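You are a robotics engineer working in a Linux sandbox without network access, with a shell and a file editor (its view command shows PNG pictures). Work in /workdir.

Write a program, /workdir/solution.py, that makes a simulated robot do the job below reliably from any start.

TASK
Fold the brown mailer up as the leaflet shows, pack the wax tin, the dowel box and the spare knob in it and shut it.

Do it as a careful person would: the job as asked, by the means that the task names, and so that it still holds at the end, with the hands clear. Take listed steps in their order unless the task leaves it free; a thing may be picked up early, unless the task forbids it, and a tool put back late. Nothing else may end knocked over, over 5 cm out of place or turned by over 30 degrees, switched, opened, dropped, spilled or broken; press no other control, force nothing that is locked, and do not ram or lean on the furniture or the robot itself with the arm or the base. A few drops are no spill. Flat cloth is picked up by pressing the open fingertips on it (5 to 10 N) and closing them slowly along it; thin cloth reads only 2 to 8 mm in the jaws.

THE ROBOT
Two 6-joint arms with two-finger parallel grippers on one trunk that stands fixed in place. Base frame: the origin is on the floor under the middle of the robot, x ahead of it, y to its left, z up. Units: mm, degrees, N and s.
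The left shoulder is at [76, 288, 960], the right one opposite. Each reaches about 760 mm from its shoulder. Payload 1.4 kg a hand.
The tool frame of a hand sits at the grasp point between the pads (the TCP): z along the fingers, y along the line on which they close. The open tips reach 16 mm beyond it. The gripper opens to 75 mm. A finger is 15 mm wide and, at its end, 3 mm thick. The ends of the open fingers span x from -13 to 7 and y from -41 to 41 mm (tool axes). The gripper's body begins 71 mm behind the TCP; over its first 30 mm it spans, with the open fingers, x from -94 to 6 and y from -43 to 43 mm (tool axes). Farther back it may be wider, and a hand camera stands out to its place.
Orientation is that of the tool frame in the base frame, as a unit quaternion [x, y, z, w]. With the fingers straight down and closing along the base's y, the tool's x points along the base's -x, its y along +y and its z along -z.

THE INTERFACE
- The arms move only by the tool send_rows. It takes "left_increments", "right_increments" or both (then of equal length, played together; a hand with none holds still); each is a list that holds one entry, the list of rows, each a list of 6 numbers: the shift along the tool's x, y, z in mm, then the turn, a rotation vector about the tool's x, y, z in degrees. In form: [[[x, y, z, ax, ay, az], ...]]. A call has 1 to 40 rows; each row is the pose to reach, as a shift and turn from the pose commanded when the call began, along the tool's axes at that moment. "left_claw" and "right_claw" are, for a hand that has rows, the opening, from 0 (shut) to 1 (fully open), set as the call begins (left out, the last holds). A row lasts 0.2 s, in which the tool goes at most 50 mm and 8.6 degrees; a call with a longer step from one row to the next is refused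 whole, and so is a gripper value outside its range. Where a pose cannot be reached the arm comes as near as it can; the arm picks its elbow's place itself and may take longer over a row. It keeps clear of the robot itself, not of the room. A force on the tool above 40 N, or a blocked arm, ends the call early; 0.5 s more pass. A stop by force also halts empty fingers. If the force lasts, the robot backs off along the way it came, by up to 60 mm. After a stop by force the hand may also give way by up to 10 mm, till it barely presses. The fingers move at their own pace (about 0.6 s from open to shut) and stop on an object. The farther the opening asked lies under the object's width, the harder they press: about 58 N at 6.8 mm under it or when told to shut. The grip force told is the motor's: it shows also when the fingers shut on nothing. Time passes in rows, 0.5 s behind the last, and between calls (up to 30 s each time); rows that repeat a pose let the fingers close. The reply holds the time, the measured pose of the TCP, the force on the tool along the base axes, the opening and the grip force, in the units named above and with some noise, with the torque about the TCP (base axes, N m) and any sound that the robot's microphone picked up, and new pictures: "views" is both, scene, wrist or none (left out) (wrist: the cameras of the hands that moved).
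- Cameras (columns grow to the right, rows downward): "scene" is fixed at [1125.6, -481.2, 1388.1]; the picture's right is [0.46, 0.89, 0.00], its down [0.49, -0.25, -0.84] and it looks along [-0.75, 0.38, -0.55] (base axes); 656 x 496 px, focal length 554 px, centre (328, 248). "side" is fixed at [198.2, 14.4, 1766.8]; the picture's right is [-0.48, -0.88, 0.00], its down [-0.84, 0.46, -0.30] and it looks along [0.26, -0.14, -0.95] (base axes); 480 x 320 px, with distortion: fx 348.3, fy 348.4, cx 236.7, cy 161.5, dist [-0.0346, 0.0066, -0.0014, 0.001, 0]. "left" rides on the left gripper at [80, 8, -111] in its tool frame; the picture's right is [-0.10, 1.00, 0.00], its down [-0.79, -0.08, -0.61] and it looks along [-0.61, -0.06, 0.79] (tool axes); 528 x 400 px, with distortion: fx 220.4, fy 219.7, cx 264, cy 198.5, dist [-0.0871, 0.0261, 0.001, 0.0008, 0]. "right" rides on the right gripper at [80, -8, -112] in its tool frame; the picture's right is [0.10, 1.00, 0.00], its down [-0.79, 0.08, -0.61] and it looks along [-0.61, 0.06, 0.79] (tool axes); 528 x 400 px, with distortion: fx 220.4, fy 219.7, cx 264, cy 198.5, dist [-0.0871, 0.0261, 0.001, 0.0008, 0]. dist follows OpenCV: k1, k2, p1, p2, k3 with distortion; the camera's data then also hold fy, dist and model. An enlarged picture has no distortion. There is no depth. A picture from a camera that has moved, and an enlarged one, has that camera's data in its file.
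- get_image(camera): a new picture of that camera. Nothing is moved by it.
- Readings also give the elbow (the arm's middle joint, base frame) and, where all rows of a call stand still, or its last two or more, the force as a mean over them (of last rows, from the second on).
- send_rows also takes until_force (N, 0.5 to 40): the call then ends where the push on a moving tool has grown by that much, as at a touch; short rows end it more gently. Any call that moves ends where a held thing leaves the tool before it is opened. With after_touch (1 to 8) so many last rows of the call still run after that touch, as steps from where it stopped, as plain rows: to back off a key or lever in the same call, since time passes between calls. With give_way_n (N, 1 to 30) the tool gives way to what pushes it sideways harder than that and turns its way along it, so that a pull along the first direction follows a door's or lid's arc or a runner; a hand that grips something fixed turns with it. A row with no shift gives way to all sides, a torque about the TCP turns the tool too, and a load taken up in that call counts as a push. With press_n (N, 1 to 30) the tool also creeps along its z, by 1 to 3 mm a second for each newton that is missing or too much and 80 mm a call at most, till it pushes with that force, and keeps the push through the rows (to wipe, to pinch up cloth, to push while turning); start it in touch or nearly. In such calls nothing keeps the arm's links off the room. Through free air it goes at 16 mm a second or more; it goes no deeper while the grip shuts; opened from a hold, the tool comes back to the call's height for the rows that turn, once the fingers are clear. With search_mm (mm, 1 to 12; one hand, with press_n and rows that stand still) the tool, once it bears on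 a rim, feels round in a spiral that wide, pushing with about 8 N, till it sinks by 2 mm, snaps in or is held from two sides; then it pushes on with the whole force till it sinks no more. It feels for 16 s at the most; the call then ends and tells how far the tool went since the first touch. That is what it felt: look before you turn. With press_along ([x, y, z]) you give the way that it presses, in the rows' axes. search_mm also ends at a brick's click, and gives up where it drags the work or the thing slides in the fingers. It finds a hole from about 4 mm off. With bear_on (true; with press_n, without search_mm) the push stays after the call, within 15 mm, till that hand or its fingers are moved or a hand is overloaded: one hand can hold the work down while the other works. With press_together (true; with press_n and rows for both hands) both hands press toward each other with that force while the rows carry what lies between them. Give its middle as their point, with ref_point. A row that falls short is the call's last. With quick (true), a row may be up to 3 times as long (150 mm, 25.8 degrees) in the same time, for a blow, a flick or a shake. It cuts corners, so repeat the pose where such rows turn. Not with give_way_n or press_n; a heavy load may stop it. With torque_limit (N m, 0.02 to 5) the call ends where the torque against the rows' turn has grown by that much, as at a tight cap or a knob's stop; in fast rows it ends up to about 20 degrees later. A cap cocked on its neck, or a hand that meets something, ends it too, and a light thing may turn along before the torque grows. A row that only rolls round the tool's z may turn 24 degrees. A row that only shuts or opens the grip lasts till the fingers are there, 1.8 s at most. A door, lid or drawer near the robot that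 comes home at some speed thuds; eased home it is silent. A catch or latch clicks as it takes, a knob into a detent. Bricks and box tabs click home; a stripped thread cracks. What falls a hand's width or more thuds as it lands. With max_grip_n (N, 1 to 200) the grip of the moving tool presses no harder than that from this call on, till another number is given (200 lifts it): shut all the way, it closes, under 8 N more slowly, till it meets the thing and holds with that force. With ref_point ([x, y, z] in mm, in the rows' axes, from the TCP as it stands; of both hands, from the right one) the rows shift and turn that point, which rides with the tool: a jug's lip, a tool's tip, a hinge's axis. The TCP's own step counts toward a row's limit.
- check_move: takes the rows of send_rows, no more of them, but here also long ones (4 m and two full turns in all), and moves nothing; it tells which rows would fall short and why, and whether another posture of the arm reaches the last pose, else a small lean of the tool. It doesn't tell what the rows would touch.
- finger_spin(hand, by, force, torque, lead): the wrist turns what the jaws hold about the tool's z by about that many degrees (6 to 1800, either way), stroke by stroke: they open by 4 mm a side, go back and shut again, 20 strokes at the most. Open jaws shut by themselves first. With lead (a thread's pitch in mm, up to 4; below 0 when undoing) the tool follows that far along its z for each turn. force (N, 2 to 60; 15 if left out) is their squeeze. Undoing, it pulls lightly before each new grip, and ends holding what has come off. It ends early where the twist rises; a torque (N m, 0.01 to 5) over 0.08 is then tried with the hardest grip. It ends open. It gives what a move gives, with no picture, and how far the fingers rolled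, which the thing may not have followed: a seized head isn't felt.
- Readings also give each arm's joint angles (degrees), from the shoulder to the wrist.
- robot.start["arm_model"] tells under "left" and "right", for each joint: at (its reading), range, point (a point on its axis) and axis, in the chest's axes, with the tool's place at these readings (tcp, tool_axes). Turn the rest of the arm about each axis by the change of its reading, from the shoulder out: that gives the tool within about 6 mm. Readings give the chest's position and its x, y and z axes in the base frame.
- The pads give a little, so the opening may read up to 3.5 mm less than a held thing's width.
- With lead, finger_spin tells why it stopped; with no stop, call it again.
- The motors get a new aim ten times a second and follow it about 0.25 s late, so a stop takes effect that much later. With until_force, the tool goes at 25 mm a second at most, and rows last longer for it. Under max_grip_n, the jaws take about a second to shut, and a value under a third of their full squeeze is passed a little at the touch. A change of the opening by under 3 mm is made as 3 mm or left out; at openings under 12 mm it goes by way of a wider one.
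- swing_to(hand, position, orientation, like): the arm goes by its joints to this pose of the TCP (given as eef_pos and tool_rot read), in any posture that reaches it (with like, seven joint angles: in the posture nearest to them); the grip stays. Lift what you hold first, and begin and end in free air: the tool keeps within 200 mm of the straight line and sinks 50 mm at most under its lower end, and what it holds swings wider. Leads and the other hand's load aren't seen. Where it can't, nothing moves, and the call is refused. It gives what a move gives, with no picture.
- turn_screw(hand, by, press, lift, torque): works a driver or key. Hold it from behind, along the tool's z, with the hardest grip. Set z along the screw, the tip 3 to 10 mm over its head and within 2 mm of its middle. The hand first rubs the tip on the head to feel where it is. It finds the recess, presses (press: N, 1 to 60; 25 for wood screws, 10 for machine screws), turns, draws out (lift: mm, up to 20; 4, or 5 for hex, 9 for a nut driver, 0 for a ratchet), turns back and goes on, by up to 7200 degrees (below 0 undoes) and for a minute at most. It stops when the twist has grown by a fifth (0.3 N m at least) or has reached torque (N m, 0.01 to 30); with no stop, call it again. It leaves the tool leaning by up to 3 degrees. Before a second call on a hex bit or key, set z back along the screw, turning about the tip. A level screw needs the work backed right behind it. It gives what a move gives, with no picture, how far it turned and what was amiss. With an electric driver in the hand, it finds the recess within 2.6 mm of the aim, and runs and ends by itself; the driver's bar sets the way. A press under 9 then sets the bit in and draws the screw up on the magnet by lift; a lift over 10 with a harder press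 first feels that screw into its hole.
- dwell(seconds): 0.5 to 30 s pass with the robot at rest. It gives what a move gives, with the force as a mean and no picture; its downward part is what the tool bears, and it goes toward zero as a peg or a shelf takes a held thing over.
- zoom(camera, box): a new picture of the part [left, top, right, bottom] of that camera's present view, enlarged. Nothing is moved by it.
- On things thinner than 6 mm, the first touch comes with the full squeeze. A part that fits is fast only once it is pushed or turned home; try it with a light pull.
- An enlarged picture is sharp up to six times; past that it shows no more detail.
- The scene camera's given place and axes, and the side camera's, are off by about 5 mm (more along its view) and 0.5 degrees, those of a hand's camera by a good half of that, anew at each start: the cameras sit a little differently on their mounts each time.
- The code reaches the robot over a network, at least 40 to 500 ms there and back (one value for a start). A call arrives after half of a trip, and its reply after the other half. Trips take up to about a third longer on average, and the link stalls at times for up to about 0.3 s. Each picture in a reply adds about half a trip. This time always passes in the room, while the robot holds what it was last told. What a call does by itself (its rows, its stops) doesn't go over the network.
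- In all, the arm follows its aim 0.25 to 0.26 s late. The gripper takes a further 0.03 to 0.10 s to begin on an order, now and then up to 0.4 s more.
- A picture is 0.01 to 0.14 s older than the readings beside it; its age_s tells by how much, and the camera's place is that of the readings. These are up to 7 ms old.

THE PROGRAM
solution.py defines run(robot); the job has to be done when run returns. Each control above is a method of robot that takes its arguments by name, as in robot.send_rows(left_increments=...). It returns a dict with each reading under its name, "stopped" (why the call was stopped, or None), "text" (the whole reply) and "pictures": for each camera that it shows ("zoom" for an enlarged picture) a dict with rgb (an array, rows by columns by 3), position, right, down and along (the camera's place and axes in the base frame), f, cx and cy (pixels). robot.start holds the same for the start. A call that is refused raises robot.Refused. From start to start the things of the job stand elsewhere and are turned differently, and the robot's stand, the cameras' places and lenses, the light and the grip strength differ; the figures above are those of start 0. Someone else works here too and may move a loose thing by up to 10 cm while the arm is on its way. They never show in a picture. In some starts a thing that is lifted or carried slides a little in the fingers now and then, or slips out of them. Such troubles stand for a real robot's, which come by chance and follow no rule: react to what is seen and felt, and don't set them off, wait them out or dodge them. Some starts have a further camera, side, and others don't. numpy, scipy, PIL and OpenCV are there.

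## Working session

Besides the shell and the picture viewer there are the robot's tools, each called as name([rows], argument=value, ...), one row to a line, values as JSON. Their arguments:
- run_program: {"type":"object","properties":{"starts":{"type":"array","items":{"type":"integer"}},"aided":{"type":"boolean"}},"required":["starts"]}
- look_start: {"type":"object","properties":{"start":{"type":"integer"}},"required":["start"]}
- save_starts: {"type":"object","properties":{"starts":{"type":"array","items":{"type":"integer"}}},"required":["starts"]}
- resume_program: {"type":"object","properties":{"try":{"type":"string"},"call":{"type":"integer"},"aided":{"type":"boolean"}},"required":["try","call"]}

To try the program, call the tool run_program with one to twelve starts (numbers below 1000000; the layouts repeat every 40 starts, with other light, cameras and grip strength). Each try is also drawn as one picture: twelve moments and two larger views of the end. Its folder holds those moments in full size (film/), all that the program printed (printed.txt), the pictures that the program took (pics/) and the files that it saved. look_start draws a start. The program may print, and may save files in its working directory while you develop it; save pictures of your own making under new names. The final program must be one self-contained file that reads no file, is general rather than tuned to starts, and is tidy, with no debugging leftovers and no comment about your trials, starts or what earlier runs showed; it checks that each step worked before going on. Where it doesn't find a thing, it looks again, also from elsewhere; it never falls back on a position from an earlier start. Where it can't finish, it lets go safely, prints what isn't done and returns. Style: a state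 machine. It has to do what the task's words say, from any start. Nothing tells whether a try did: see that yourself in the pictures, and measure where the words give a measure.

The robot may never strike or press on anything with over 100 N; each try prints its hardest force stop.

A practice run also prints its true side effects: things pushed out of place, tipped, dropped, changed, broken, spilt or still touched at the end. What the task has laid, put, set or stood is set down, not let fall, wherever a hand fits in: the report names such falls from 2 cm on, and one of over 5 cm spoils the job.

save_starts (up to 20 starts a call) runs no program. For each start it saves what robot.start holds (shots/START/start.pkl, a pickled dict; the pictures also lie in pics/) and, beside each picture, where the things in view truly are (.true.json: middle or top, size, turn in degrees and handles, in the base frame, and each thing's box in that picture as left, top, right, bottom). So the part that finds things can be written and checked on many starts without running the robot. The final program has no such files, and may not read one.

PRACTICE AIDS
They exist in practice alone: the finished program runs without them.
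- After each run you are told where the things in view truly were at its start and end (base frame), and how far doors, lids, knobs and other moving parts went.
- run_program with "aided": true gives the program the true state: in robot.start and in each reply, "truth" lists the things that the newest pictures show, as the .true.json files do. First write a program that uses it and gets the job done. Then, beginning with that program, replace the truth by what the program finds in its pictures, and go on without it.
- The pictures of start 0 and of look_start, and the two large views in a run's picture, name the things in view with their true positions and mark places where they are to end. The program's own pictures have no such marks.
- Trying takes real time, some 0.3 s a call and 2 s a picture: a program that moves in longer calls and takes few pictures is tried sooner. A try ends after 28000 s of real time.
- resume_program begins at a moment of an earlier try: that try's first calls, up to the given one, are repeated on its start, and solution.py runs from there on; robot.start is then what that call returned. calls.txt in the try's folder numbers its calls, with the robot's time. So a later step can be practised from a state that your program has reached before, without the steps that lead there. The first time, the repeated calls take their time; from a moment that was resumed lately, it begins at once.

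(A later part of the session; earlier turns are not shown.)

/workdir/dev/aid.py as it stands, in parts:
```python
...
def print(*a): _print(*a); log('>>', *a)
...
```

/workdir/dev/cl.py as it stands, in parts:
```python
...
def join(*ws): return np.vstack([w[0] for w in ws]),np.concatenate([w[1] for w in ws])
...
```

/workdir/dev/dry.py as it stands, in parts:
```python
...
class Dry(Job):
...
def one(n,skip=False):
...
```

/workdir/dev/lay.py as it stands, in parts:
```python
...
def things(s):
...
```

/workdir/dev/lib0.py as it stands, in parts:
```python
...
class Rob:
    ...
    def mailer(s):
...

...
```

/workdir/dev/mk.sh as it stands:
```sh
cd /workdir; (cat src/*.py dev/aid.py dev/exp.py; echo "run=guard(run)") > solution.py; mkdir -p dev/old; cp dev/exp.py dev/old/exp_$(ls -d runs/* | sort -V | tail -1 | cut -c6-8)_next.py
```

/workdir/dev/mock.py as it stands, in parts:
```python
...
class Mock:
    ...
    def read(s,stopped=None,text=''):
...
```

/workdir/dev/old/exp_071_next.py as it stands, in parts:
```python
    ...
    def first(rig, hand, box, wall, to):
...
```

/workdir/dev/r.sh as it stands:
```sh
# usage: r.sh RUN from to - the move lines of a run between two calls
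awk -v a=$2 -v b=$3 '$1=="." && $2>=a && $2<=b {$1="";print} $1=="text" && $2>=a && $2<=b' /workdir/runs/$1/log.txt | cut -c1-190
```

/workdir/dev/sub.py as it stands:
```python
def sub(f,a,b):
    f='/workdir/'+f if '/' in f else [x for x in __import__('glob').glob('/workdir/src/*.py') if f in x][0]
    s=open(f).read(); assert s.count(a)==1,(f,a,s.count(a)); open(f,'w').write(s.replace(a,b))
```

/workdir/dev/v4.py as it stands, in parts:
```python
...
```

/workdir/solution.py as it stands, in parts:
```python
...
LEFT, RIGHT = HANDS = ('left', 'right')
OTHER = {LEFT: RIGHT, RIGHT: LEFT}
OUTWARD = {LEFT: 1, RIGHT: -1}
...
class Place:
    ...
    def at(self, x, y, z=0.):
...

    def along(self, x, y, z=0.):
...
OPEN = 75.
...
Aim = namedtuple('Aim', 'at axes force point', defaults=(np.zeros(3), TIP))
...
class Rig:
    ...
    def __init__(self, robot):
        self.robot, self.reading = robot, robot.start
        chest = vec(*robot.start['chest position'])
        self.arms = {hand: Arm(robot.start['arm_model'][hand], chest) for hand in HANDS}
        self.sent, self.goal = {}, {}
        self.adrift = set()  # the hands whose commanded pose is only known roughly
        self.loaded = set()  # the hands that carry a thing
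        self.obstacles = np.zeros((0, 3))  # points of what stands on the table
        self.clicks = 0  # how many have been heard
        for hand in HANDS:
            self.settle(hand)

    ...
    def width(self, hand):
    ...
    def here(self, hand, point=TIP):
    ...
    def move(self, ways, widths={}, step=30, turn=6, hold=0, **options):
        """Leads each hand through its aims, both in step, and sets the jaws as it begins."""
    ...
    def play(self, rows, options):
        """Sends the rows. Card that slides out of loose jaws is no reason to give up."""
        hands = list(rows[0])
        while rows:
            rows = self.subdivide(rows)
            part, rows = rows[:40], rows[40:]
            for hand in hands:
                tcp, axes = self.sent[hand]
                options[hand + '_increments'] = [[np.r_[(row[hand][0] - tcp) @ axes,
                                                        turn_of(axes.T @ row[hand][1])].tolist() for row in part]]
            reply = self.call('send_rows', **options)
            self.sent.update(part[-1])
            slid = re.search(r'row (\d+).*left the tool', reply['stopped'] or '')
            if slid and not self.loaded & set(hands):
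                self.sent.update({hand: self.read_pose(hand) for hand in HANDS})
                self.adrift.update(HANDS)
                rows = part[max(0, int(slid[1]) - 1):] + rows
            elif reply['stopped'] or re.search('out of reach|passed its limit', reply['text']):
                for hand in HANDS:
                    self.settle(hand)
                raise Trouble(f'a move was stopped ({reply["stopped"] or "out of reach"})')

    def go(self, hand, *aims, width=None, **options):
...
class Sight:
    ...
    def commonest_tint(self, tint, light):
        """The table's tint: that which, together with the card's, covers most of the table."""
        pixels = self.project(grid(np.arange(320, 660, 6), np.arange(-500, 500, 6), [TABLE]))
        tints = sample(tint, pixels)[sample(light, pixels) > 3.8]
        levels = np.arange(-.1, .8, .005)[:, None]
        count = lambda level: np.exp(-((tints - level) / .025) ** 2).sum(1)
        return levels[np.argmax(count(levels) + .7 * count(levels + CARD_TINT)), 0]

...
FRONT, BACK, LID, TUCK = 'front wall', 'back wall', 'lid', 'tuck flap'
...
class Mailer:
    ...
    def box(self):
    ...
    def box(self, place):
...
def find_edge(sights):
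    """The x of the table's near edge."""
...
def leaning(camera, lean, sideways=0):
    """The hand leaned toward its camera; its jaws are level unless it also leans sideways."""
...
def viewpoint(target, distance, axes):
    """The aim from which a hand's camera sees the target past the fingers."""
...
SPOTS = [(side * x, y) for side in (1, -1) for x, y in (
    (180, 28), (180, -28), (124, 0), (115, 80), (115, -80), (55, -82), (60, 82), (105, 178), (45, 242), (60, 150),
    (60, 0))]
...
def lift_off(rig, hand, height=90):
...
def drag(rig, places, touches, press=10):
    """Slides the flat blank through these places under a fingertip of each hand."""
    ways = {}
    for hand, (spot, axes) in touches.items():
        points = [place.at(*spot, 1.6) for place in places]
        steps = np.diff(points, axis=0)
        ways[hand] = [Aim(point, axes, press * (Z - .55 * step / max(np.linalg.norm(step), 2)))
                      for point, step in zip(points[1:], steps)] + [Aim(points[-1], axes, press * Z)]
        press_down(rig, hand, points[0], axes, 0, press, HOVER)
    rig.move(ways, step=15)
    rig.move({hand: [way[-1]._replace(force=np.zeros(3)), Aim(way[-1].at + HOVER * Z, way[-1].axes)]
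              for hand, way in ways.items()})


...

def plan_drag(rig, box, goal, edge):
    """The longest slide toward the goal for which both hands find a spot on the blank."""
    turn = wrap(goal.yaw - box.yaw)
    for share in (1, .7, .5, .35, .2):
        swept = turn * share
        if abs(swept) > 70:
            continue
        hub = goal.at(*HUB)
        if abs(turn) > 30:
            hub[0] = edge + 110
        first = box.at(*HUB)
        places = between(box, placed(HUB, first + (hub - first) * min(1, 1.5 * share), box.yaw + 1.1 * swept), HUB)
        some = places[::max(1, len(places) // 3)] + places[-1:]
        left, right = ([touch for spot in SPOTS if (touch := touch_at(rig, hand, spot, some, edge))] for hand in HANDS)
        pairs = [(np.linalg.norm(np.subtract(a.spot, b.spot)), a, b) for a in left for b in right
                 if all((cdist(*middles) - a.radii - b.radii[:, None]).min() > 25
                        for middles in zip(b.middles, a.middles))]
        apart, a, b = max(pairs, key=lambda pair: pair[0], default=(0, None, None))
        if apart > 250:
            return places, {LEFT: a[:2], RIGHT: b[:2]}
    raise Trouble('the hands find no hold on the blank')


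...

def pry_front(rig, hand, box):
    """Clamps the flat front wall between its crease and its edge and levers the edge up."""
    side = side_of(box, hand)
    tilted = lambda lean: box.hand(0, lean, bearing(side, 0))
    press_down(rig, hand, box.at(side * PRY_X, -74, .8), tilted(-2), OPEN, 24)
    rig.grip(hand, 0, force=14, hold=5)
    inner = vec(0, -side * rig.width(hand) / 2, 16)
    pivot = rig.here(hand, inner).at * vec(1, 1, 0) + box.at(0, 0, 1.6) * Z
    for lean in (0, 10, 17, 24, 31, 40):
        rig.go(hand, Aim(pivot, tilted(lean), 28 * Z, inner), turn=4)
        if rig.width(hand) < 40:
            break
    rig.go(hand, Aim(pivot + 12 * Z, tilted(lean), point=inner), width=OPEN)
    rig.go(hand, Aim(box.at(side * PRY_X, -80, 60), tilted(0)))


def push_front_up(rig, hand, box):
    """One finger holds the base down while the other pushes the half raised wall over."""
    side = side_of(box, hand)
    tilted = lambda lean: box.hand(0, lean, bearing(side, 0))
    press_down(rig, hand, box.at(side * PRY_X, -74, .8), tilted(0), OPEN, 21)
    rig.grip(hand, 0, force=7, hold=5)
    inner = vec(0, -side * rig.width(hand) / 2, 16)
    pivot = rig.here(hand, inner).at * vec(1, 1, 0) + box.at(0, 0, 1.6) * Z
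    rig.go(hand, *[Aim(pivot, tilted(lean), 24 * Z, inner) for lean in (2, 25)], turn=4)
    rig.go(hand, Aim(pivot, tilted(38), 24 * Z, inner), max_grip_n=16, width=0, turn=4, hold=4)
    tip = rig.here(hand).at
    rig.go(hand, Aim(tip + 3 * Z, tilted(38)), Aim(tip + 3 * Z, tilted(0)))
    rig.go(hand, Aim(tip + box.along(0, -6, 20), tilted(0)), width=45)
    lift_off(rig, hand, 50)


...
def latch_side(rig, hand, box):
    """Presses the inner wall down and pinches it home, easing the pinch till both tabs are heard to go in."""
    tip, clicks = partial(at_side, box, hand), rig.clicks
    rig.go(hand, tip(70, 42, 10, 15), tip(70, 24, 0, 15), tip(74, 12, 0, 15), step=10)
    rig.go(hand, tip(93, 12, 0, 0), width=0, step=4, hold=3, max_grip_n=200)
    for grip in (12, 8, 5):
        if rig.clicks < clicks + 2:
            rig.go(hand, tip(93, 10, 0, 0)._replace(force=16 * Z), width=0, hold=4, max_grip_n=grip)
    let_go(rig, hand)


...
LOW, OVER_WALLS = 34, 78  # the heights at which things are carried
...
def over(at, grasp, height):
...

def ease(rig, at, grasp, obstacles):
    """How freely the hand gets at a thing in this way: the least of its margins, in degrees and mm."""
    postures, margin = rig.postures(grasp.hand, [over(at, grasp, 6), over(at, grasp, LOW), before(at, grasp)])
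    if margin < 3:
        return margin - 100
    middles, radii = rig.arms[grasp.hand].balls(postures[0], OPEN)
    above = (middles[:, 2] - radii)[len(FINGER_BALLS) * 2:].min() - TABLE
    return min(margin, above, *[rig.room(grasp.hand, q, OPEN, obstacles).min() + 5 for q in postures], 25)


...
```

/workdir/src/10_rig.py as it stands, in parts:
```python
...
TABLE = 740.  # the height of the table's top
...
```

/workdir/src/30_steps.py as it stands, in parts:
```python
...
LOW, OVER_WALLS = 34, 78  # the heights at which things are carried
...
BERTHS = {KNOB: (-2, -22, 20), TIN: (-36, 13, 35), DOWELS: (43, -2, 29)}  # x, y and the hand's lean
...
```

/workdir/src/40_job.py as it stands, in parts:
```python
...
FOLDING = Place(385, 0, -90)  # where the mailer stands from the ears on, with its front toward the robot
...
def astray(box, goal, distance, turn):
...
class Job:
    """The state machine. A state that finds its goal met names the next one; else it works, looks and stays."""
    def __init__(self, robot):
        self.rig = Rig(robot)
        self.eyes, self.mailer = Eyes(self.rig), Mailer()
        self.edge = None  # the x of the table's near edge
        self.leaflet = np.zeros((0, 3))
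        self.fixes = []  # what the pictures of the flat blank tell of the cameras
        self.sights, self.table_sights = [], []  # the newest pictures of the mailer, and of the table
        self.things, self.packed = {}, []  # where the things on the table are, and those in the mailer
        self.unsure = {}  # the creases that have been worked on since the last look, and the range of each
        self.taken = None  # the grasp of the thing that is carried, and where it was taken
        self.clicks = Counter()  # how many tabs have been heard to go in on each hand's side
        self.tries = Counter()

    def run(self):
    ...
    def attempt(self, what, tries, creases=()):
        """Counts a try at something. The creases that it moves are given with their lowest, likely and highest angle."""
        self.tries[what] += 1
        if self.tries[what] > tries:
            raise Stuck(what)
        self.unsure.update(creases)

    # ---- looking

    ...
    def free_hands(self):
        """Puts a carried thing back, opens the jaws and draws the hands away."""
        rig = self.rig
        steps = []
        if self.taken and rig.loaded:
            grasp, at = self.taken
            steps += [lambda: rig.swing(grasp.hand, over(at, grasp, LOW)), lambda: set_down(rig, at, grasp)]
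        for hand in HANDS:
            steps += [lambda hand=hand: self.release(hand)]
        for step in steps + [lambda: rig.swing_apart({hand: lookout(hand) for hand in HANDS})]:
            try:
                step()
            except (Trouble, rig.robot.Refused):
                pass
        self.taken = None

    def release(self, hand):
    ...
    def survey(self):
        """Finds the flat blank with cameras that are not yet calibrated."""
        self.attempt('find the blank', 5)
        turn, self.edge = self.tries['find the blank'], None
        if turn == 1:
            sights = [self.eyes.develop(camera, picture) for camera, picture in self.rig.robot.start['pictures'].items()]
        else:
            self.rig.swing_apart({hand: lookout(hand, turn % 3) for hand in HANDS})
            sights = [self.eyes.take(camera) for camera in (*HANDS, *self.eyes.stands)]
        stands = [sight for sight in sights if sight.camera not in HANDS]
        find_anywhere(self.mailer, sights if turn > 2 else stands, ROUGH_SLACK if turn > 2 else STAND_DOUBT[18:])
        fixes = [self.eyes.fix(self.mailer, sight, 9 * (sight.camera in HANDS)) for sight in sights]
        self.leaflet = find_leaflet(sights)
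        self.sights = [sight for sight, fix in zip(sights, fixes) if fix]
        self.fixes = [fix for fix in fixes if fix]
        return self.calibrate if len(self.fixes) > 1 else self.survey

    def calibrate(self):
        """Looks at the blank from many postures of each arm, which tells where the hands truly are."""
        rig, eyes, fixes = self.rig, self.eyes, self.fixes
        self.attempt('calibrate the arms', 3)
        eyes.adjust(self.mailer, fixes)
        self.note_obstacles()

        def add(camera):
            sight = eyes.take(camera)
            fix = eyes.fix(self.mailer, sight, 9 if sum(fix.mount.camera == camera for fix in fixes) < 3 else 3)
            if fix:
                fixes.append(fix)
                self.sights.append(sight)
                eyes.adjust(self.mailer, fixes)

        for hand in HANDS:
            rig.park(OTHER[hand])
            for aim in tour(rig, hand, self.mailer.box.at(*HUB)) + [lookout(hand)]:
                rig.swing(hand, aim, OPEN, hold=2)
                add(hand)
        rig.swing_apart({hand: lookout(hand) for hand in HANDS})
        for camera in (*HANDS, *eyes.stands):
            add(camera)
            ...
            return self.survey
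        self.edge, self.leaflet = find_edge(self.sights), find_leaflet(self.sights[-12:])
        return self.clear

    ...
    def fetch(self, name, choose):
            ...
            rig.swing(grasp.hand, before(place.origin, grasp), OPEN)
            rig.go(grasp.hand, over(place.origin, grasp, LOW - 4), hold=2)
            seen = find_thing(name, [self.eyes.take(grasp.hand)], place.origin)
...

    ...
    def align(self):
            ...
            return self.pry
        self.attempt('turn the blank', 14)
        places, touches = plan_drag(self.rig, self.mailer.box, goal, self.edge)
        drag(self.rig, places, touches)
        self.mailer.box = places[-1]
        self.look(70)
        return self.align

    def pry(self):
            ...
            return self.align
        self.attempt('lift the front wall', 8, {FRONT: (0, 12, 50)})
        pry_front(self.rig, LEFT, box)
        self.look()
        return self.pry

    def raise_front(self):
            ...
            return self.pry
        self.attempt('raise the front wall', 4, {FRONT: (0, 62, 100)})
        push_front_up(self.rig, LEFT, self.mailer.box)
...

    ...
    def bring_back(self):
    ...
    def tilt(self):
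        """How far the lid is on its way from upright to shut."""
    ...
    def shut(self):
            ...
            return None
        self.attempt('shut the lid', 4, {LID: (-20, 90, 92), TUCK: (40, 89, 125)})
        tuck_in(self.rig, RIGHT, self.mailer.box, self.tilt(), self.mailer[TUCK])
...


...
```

```bash
cd /workdir; sh dev/r.sh 080_start58 150 268 | cut -c1-100
```

```text
 150 pry_front.press_down l w74 e[ 0 -2 -4] F[-6 2 19]
 151 pry_front.grip l w70 e[ 1 -3 -4] F[ 0 1 20]
 152 pry_front.go l w70 e[ 1 0 -3] F[-2 0 25]
 153 pry_front.go l w69 e[-1 0 -3] F[ 0 2 23]
 154 pry_front.go l w46 e[-10 -3 -6] F[-1 0 21]
 155 pry_front.go l w22 e[-19 -4 -10] F[ 1 -1 16]
 156 pry_front.go l w75 e[ 1 1 -1] F[0 0 0]
 157 pry_front.go l w75 e[0 0 0] F[-2 1 -1]
 164 pry_front.press_down l w75 e[-1 0 1] F[-2 2 0]
 165 pry_front.press_down l w74 e[ 0 -2 -4] F[-5 2 18]
 166 pry_front.grip l w71 e[ 1 -2 -4] F[-1 1 20]
 167 pry_front.go l w71 e[ 1 0 -3] F[-2 0 24]
 168 pry_front.go l w43 e[-10 -2 -5] F[-3 0 20]
 169 pry_front.go l w27 e[-16 -4 -7] F[-2 -1 19]
 170 pry_front.go l w75 e[ 0 1 -1] F[-1 0 0]
 171 pry_front.go l w75 e[ 0 -1 0] F[-3 1 0]
 178 pry_front.press_down l w75 e[0 1 2] F[ 2 -1 0]
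 179 pry_front.press_down l w74 e[-1 -2 -4] F[-2 2 18]
 180 pry_front.grip l w71 e[ 0 -2 -4] F[-1 1 19]
 181 pry_front.go l w71 e[ 0 -1 -4] F[-2 1 24]
 182 pry_front.go l w70 e[-1 -1 -3] F[ 1 1 23]
 183 pry_front.go l w51 e[-9 -3 -5] F[-1 -1 20]
 184 pry_front.go l w0 e[-26 -5 -13] F[-2 0 13]
 185 pry_front.go l w75 e[ 1 0 -1] F[ 0 0 -1]
 186 pry_front.go l w75 e[-1 1 0] F[-2 1 0]
 193 pry_front.press_down l w75 e[-1 -1 -1] F[-3 1 1]
 194 pry_front.press_down l w75 e[ 0 -2 -4] F[-4 1 18]
 195 pry_front.grip l w70 e[ 0 -3 -4] F[-1 2 19]
 196 pry_front.go l w70 e[ 1 -1 -4] F[-2 2 22]
 197 pry_front.go l w69 e[-1 0 -3] F[ 0 2 24]
 198 pry_front.go l w68 e[-2 -1 -4] F[ 1 2 24]
 199 pry_front.go l w57 e[-1 -1 -6] F[ 2 2 18]
 200 pry_front.go l w26 e[-14 -4 -12] F[ 3 3 11]
 201 pry_front.go l w75 e[ 2 -1 -2] F[ 0 0 -1]
 202 pry_front.go l w75 e[-1 0 0] F[-2 1 0]
 209 pry_front.press_down l w75 e[1 0 2] F[ 1 -1 0]
 210 pry_front.press_down l w75 e[ 1 -3 -4] F[-4 0 21]
 211 pry_front.grip l w68 e[ 2 -3 -4] F[ 2 0 21]
 212 pry_front.go l w68 e[ 1 0 -3] F[-1 0 24]
 213 pry_front.go l w66 e[-1 -1 -4] F[ 1 1 24]
   text 214 stopped in row 2 (left hand): the force on the tool passed its limit at 40 N (the readin
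 214 pry_front.go l w50 e[0 0 0] F[-1 1 1]
 215 release.grip l w67 e[ 5 -1 2] F[1 0 5]
 216 release.shift l w68 e[-2 0 -5] F[ 2 0 -1]
 227 push_front.press_down l w75 e[-1 0 0] F[-3 1 0]
 228 push_front.press_down l w74 e[-1 -3 -2] F[ 3 0 20]
 229 push_front.grip l w73 e[-2 -3 -2] F[ 0 1 18]
 230 push_front.go l w62 e[-1 -1 -4] F[ 2 2 15]
 231 push_front.go l w49 e[-6 -5 -8] F[ 5 1 14]
 232 push_front.go l w18 e[-1 -1 1] F[ 1 -2 -1]
 233 push_front.go l w46 e[ 0 1 -1] F[ 1 -1 -1]
 234 push_front.lift_off l w46 e[ 1 0 -2] F[-1 0 -1]
 241 push_front.press_down l w75 e[1 1 1] F[-2 1 0]
 242 push_front.press_down l w75 e[ 0 -2 -2] F[ 3 0 21]
 243 push_front.grip l w67 e[-3 -2 -3] F[ 1 0 19]
 244 push_front.go l w47 e[-2 -4 -5] F[ 3 1 11]
 245 push_front.go l w45 e[-5 -4 -8] F[ 5 2 13]
 246 push_front.go l w19 e[0 0 3] F[ 1 -1 6]
 247 push_front.go l w45 e[-1 1 -1] F[ 0 -1 0]
 248 push_front.lift_off l w45 e[ 1 0 -1] F[0 0 0]
 255 push_front.press_down l w75 e[ 1 0 -1] F[-2 1 0]
 256 push_front.press_down l w75 e[-1 -3 -2] F[ 2 0 20]
 257 push_front.grip l w14 e[-19 -4 -2] F[-2 0 20]
 258 push_front.go l w1 e[-5 -4 -4] F[ 2 1 17]
 259 push_front.go l w1 e[-8 -2 -7] F[ 3 1 18]
 260 push_front.go l w2 e[ 2 -1 2] F[-1 1 3]
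 261 push_front.go l w45 e[ 0 0 -1] F[ 0 -1 -1]
 262 push_front.lift_off l w45 e[-1 -1 -2] F[ 0 -1 -1]
```

```bash
cd /workdir; cat > dev/p1.py <<'EOF'
from sub import sub
sub('20_', """        levels = np.arange(-.1, .8, .005)[:, None]
""", """        grey = np.percentile(cv2.blur(tint, (9, 9)), 10)
        levels = grey + np.arange(.15, .31, .005)[:, None]
""")
sub('20_', '''"""The table's tint: that which, together with the card's, covers most of the table."""''',
 '''"""The table's tint: that which, a little browner than grey, covers most of the table along with the card's."""''')
sub('40_', """        self.edge, self.leaflet = find_edge(""", """        eyes.stands = [camera for camera in eyes.stands if good[camera]]
        self.edge, self.leaflet = find_edge(""")
# latch
sub('30_', """    tip, clicks = partial(at_side, box, hand), rig.clicks
    rig.go(hand, tip(70, 42, 10, 15), tip(70, 24, 0, 15), tip(74, 12, 0, 15), step=10)
    rig.go(hand, tip(93, 12, 0, 0), width=0, step=4, hold=3, max_grip_n=200)
""", """    tip, clicks, hold = partial(at_side, box, hand), rig.clicks, rig.goal[OTHER[hand]]
    rig.go(hand, tip(70, 42, 10, 15), tip(70, 24, 0, 15), tip(74, 12, 0, 15), tip(79, 12, 0, 15), step=10)
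    try:
        rig.go(hand, tip(93, 12, 0, 0), width=0, step=4, hold=4, max_grip_n=100)
    except Trouble:  # the jolt of the jaws can stop the hands, which then lose their push
        rig.move({hand: [tip(93, 12, 0, 0)], OTHER[hand]: [hold]}, {hand: 0}, step=4, hold=3)
""")
sub('10_', """        self.clicks = 0  # how many have been heard
""", """        self.clicks = 0  # how many have been heard
        self.busy = HANDS  # the hands that moved last
""")
sub('10_', """        hands = list(rows[0])
        while rows:""", """        hands = self.busy = list(rows[0])
        while rows:""")
sub('40_', """        for hand in HANDS:
            steps += [lambda hand=hand: self.release(hand)]
""", """        steps += [partial(self.release, hand) for hand in sorted(HANDS, key=lambda hand: hand not in rig.busy)]
""")
sub('40_', '''"""Puts a carried thing back, opens the jaws and draws the hands away."""''', '''"""Puts a carried thing back, opens the jaws and draws the hands away, the working one first."""''')
# far things
sub('30_', '''def ease(rig, at, grasp, obstacles):''', '''def close_view(at, grasp):
    """From where the hand looks at a thing before taking it: just above it, unless that view is too flat."""
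    return viewpoint(at + 10 * Z, 235, leaning(grasp.camera, 34)) if grasp.lean > 36 else over(at, grasp, LOW - 4)


def ease(rig, at, grasp, obstacles):''')
sub('40_', "rig.go(grasp.hand, over(place.origin, grasp, LOW - 4), hold=2)", "rig.go(grasp.hand, close_view(place.origin, grasp), hold=2)")
# drag
sub('30_', """    for hand, (spot, axes) in touches.items():
        points =""", """    for hand in sorted(touches, key=lambda hand: -places[0].at(*touches[hand][0])[1] * OUTWARD[hand]):
        spot, axes = touches[hand]
        points =""")
sub('30_', '''def plan_drag(rig, box, goal, edge):
    """The longest slide toward the goal for which both hands find a spot on the blank."""''', '''def plan_drag(rig, box, goal, edge, spots):
    """The longest slide toward the goal for which both hands find one of these spots on the blank."""''')
sub('30_', "[touch for spot in SPOTS if", "[touch for spot in spots if")
sub('40_', """        places, touches = plan_drag(self.rig, self.mailer.box, goal, self.edge)
        drag(self.rig, places, touches)
        self.mailer.box = places[-1]
""", """        spots, self.shunned = [spot for spot in SPOTS if spot not in self.shunned], []
        places, touches = plan_drag(self.rig, self.mailer.box, goal, self.edge, spots)
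        self.shunned = [spot for spot, _ in touches.values()]
        drag(self.rig, places, touches)
        self.mailer.box, self.shunned = places[-1], []
""")
sub('40_', """        self.tries = Counter()
""", """        self.shunned = []  # the spots of the blank at which the last slide failed
        self.tries = Counter()
""")
sub('40_', "self.attempt('turn the blank', 14)", "self.attempt('turn the blank', 20)")
# pry
sub('30_', "def pry_front(rig, hand, box):", "def pry_front(rig, hand, box, grip):")
sub('30_', "    rig.grip(hand, 0, force=14, hold=5)\n    inner", "    rig.grip(hand, 0, force=grip, hold=5)\n    inner")
sub('40_', """        self.attempt('lift the front wall', 8, {FRONT: (0, 12, 50)})
        pry_front(self.rig, LEFT, box)
""", """        turn = self.attempt('lift the front wall', 14, {FRONT: (0, 12, 50)})
        pry_front(self.rig, LEFT, box, 14 if turn % 2 else 17)
""")
sub('40_', """        self.unsure.update(creases)
""", """        self.unsure.update(creases)
        return self.tries[what]
""")
sub('40_', """        self.attempt('find the blank', 5)
        turn, self.edge = self.tries['find the blank'], None
""", """        turn, self.edge = self.attempt('find the blank', 5), None
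""")
sub('40_', "self.attempt('raise the front wall', 4,", "self.attempt('raise the front wall', 8,")
sub('30_', """    rig.go(hand, *[Aim(pivot, tilted(lean), 24 * Z, inner) for lean in (2, 25)], turn=4)
    rig.go(hand, Aim(pivot, tilted(38), 24 * Z, inner), max_grip_n=16, width=0, turn=4, hold=4)
    tip = rig.here(hand).at
    rig.go(hand, Aim(tip + 3 * Z, tilted(38)), Aim(tip + 3 * Z, tilted(0)))
    rig.go(hand, Aim(tip + box.along(0, -6, 20), tilted(0)), width=45)
    lift_off(rig, hand, 50)
""", """    rocked = lambda lean: Aim(pivot, tilted(lean), 24 * Z, inner)
    for grip in (10, 13):
        if rig.width(hand) > 30:
            rig.go(hand, rocked(2), rocked(25), turn=4)
            rig.go(hand, rocked(4), max_grip_n=grip, width=0, turn=4, hold=4)
    if rig.width(hand) > 30:
        rig.go(hand, Aim(pivot + 12 * Z, tilted(4), point=inner), width=OPEN)
    else:
        rig.go(hand, rocked(25), turn=4)
        rig.go(hand, rocked(38), max_grip_n=16, width=0, turn=4, hold=4)
        tip = rig.here(hand).at
        rig.go(hand, Aim(tip + 3 * Z, tilted(38)), Aim(tip + 3 * Z, tilted(0)))
        rig.go(hand, Aim(tip + box.along(0, -6, 20), tilted(0)), width=45)
    lift_off(rig, hand, 50)
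""")
sub('30_', '''"""One finger holds the base down while the other pushes the half raised wall over."""''', '''"""One finger holds the base down while the other pushes the half raised wall over, rocking if it sticks."""''')
sub('40_', """        self.attempt('shut the lid', 4,""", """        if self.tilt() < 20 and astray(self.mailer.box, FOLDING, 22, 8):
            self.bring_back()
            return self.shut
        self.attempt('shut the lid', 4,""")
EOF
cd dev && python3 p1.py && cd .. && sed -i 's/self.shunned = \[\]  # the spots/self.shunned = []  # the spots/' src/40_job.py && sh dev/mk.sh && python3 -c "import ast;ast.parse(open('solution.py').read())" && (cd dev; timeout 500 python3 dry.py "[21,32,22,14,17,5]" 2>&1 | cut -c1-200 | tail -40)
```

```text
14 e218 t799 {'turn the blank': 2, 'lift the front wall': 2, 'hold the back wall upright': 3, 'roll the right side wall in': 2} {'In "sides": the back wall is not held upright.': 1} []
17 e218 t254 {'set the dowel box aside': 5, 'keep the arms from being stopped': 4} {'In "clear": a hand cannot reach ': 4, 'Not done: could not set the dowel box aside; the mailer is not packed and sh
beam left b13 drag<align<job 1 [(-1, 14)]
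beam left b7 drag<align<job 1 [(-9, 32)]
beam right b13 drag<align<job 1 [(-8, 22)]
limit left j3 swing<take_front<raise_back 1 [(3, 32)]
limit right j2 release<free_hands<recover 1 [(3, 17)]
limit right j2 set_down<sd<set_aside 1 [(1, 17)]
limit right j2 swing<set_aside<clear 1 [(1, 17)]
```

```bash
cd /workdir/dev; cat > d1.py <<'EOF'
import dry, sol, traceback
from dry import *
T=things(17); print({k:(T[k]['centre'],T[k]['yaw']) for k in BERTHS})
old=Job.recover
def rec(j):
    print(''.join('%s:%d ' % (t.name, t.lineno) for t in traceback.extract_tb(sys.exc_info()[2])), sys.exc_info()[1]); old(j)
Dry.recover=rec
bg=sol.best_grasp
def b(*a,**k):
    r=bg(*a,**k); print(a[1],a[2].origin,round(a[2].yaw),r); return r
sol.best_grasp=b
import builtins
rb,j,out=one(17,True)
EOF
sed -i 's/^from dry import \*/from dry import *\nimport builtins; print=builtins.print/' d1.py; timeout 500 python3 d1.py 2>&1 | cut -c1-230 | head -20
```

```text
{'spare knob': ([690.0, -139.0, 751.0], -43.0), 'wax tin': ([504.0, 306.0, 750.0], -3.0), 'dowel box': ([365.0, -312.0, 750.0], -3.0)}
spare knob [ 690. -139.  740.] 0 (Grasp(hand='right', camera=-150, lean=45, across=34), np.float64(13.934396482447596))
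wax tin [504. 306. 740.] 0 (Grasp(hand='left', camera=150, lean=22, across=52), 25)
dowel box [ 365. -312.  740.] -3 (Grasp(hand='right', camera=267.0, lean=10, across=60), 25)
dowel box [ 550. -490.  740.] -315 (Grasp(hand='right', camera=np.float64(-135.0), lean=29, across=38), 25)
dowel box [ 550. -490.  740.] -330 (Grasp(hand='right', camera=np.float64(-150.0), lean=29, across=38), 25)
dowel box [ 550. -490.  740.] -345 (Grasp(hand='right', camera=np.float64(-165.0), lean=29, across=38), 25)
dowel box [ 550. -490.  740.] -360 (Grasp(hand='right', camera=np.float64(-180.0), lean=29, across=38), 25)
dowel box [ 550. -490.  740.] -375 (Grasp(hand='right', camera=np.float64(-195.0), lean=29, across=38), 25)
dowel box [ 550. -490.  740.] -390 (Grasp(hand='right', camera=np.float64(-210.0), lean=29, across=38), 25)
dowel box [ 550. -490.  740.] -405 (Grasp(hand='right', camera=np.float64(-225.0), lean=29, across=38), 25)
dowel box [ 550. -490.  740.] -420 (Grasp(hand='right', camera=np.float64(-240.0), lean=29, across=38), 25)
dowel box [ 550. -490.  740.] -435 (Grasp(hand='right', camera=np.float64(-255.0), lean=29, across=38), 25)
dowel box [ 550. -490.  740.] -450 (Grasp(hand='right', camera=np.float64(-270.0), lean=29, across=38), np.float64(24.132569497021972))
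dowel box [ 550. -490.  740.] -465 (Grasp(hand='right', camera=np.float64(-465.0), lean=29, across=38), -199.0)
dowel box [ 550. -490.  740.] -480 (Grasp(hand='right', camera=np.float64(-480.0), lean=29, across=38), np.float64(-104.52988988964277))
dowel box [ 550. -490.  740.] -495 (Grasp(hand='right', camera=np.float64(-495.0), lean=29, across=38), 25)
run:46 clear:224 set_aside:283 sd:74 set_down:432 go:384 move:344 command:192  a hand cannot reach [ 547. -490.  809.]
spare knob [ 430. -430.  740.] 0 (Grasp(hand='right', camera=-150, lean=20, across=34), 25)
wax tin [430. 445. 740.] 0 (Grasp(hand='left', camera=150, lean=35, across=52), 25)
```

```bash
cd /workdir; cat > dev/p2.py <<'EOF'
from sub import sub
sub('30_', """    hand, floor = grasp.hand, at[2] - TABLE
""", """    hand, floor = grasp.hand, at[2] - TABLE
    above = over(at, grasp, rig.goal[hand].at[2] - TABLE)
""")
sub('30_', "rig.go(hand, over(at, grasp, rig.goal[hand].at[2] - TABLE), over(at, grasp, floor + 13)", "rig.go(hand, above, over(at, grasp, floor + 13)")
sub('30_', """    rig.grip(hand, grasp.across + 8, hold=2)
    rig.go(hand, over(at, grasp, OVER_WALLS))
""", """    rig.grip(hand, grasp.across + 8, hold=2)
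    rig.go(hand, above)
""")
sub('30_', '"""Lowers the held thing onto the point under it and lets go."""', '"""Lowers the held thing onto the point under it, lets go and rises again."""')
sub('40_', "min(cdist([at], others).min() - 135, 0)", "min(cdist([at], others).min() - 112, 0)")
sub('40_', "- np.linalg.norm(at[:2] - (430, 430 * OUTWARD[hand])) / 15)", "- np.linalg.norm(at[:2] - (400, 430 * OUTWARD[hand])) / 15)")
EOF
cd dev && python3 p2.py && cd .. && sh dev/mk.sh && (cd dev; timeout 500 python3 d1.py 2>&1 | cut -c1-230 | grep -v "dowel box .* -[34]..\b" | head -20; nohup python3 dry.py "range(40)" skip > dry.out 2>&1 &)
```

```text
{'spare knob': ([690.0, -139.0, 751.0], -43.0), 'wax tin': ([504.0, 306.0, 750.0], -3.0), 'dowel box': ([365.0, -312.0, 750.0], -3.0)}
spare knob [ 690. -139.  740.] 0 (Grasp(hand='right', camera=-150, lean=45, across=34), np.float64(13.934396482447596))
wax tin [504. 306. 740.] 0 (Grasp(hand='left', camera=150, lean=22, across=52), 25)
spare knob [ 390. -430.  740.] 0 (Grasp(hand='right', camera=-150, lean=20, across=34), 25)
wax tin [390. 445. 740.] 0 (Grasp(hand='left', camera=150, lean=35, across=52), 25)
spare knob [ 390. -430.  740.] 0 (Grasp(hand='right', camera=-150, lean=20, across=34), 25)
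spare knob [ 390. -430.  740.] 0 (Grasp(hand='right', camera=-150, lean=20, across=34), 25)
wax tin [390. 445. 740.] 0 (Grasp(hand='left', camera=150, lean=35, across=52), 25)
wax tin [390. 445. 740.] 0 (Grasp(hand='left', camera=150, lean=35, across=52), 25)
```

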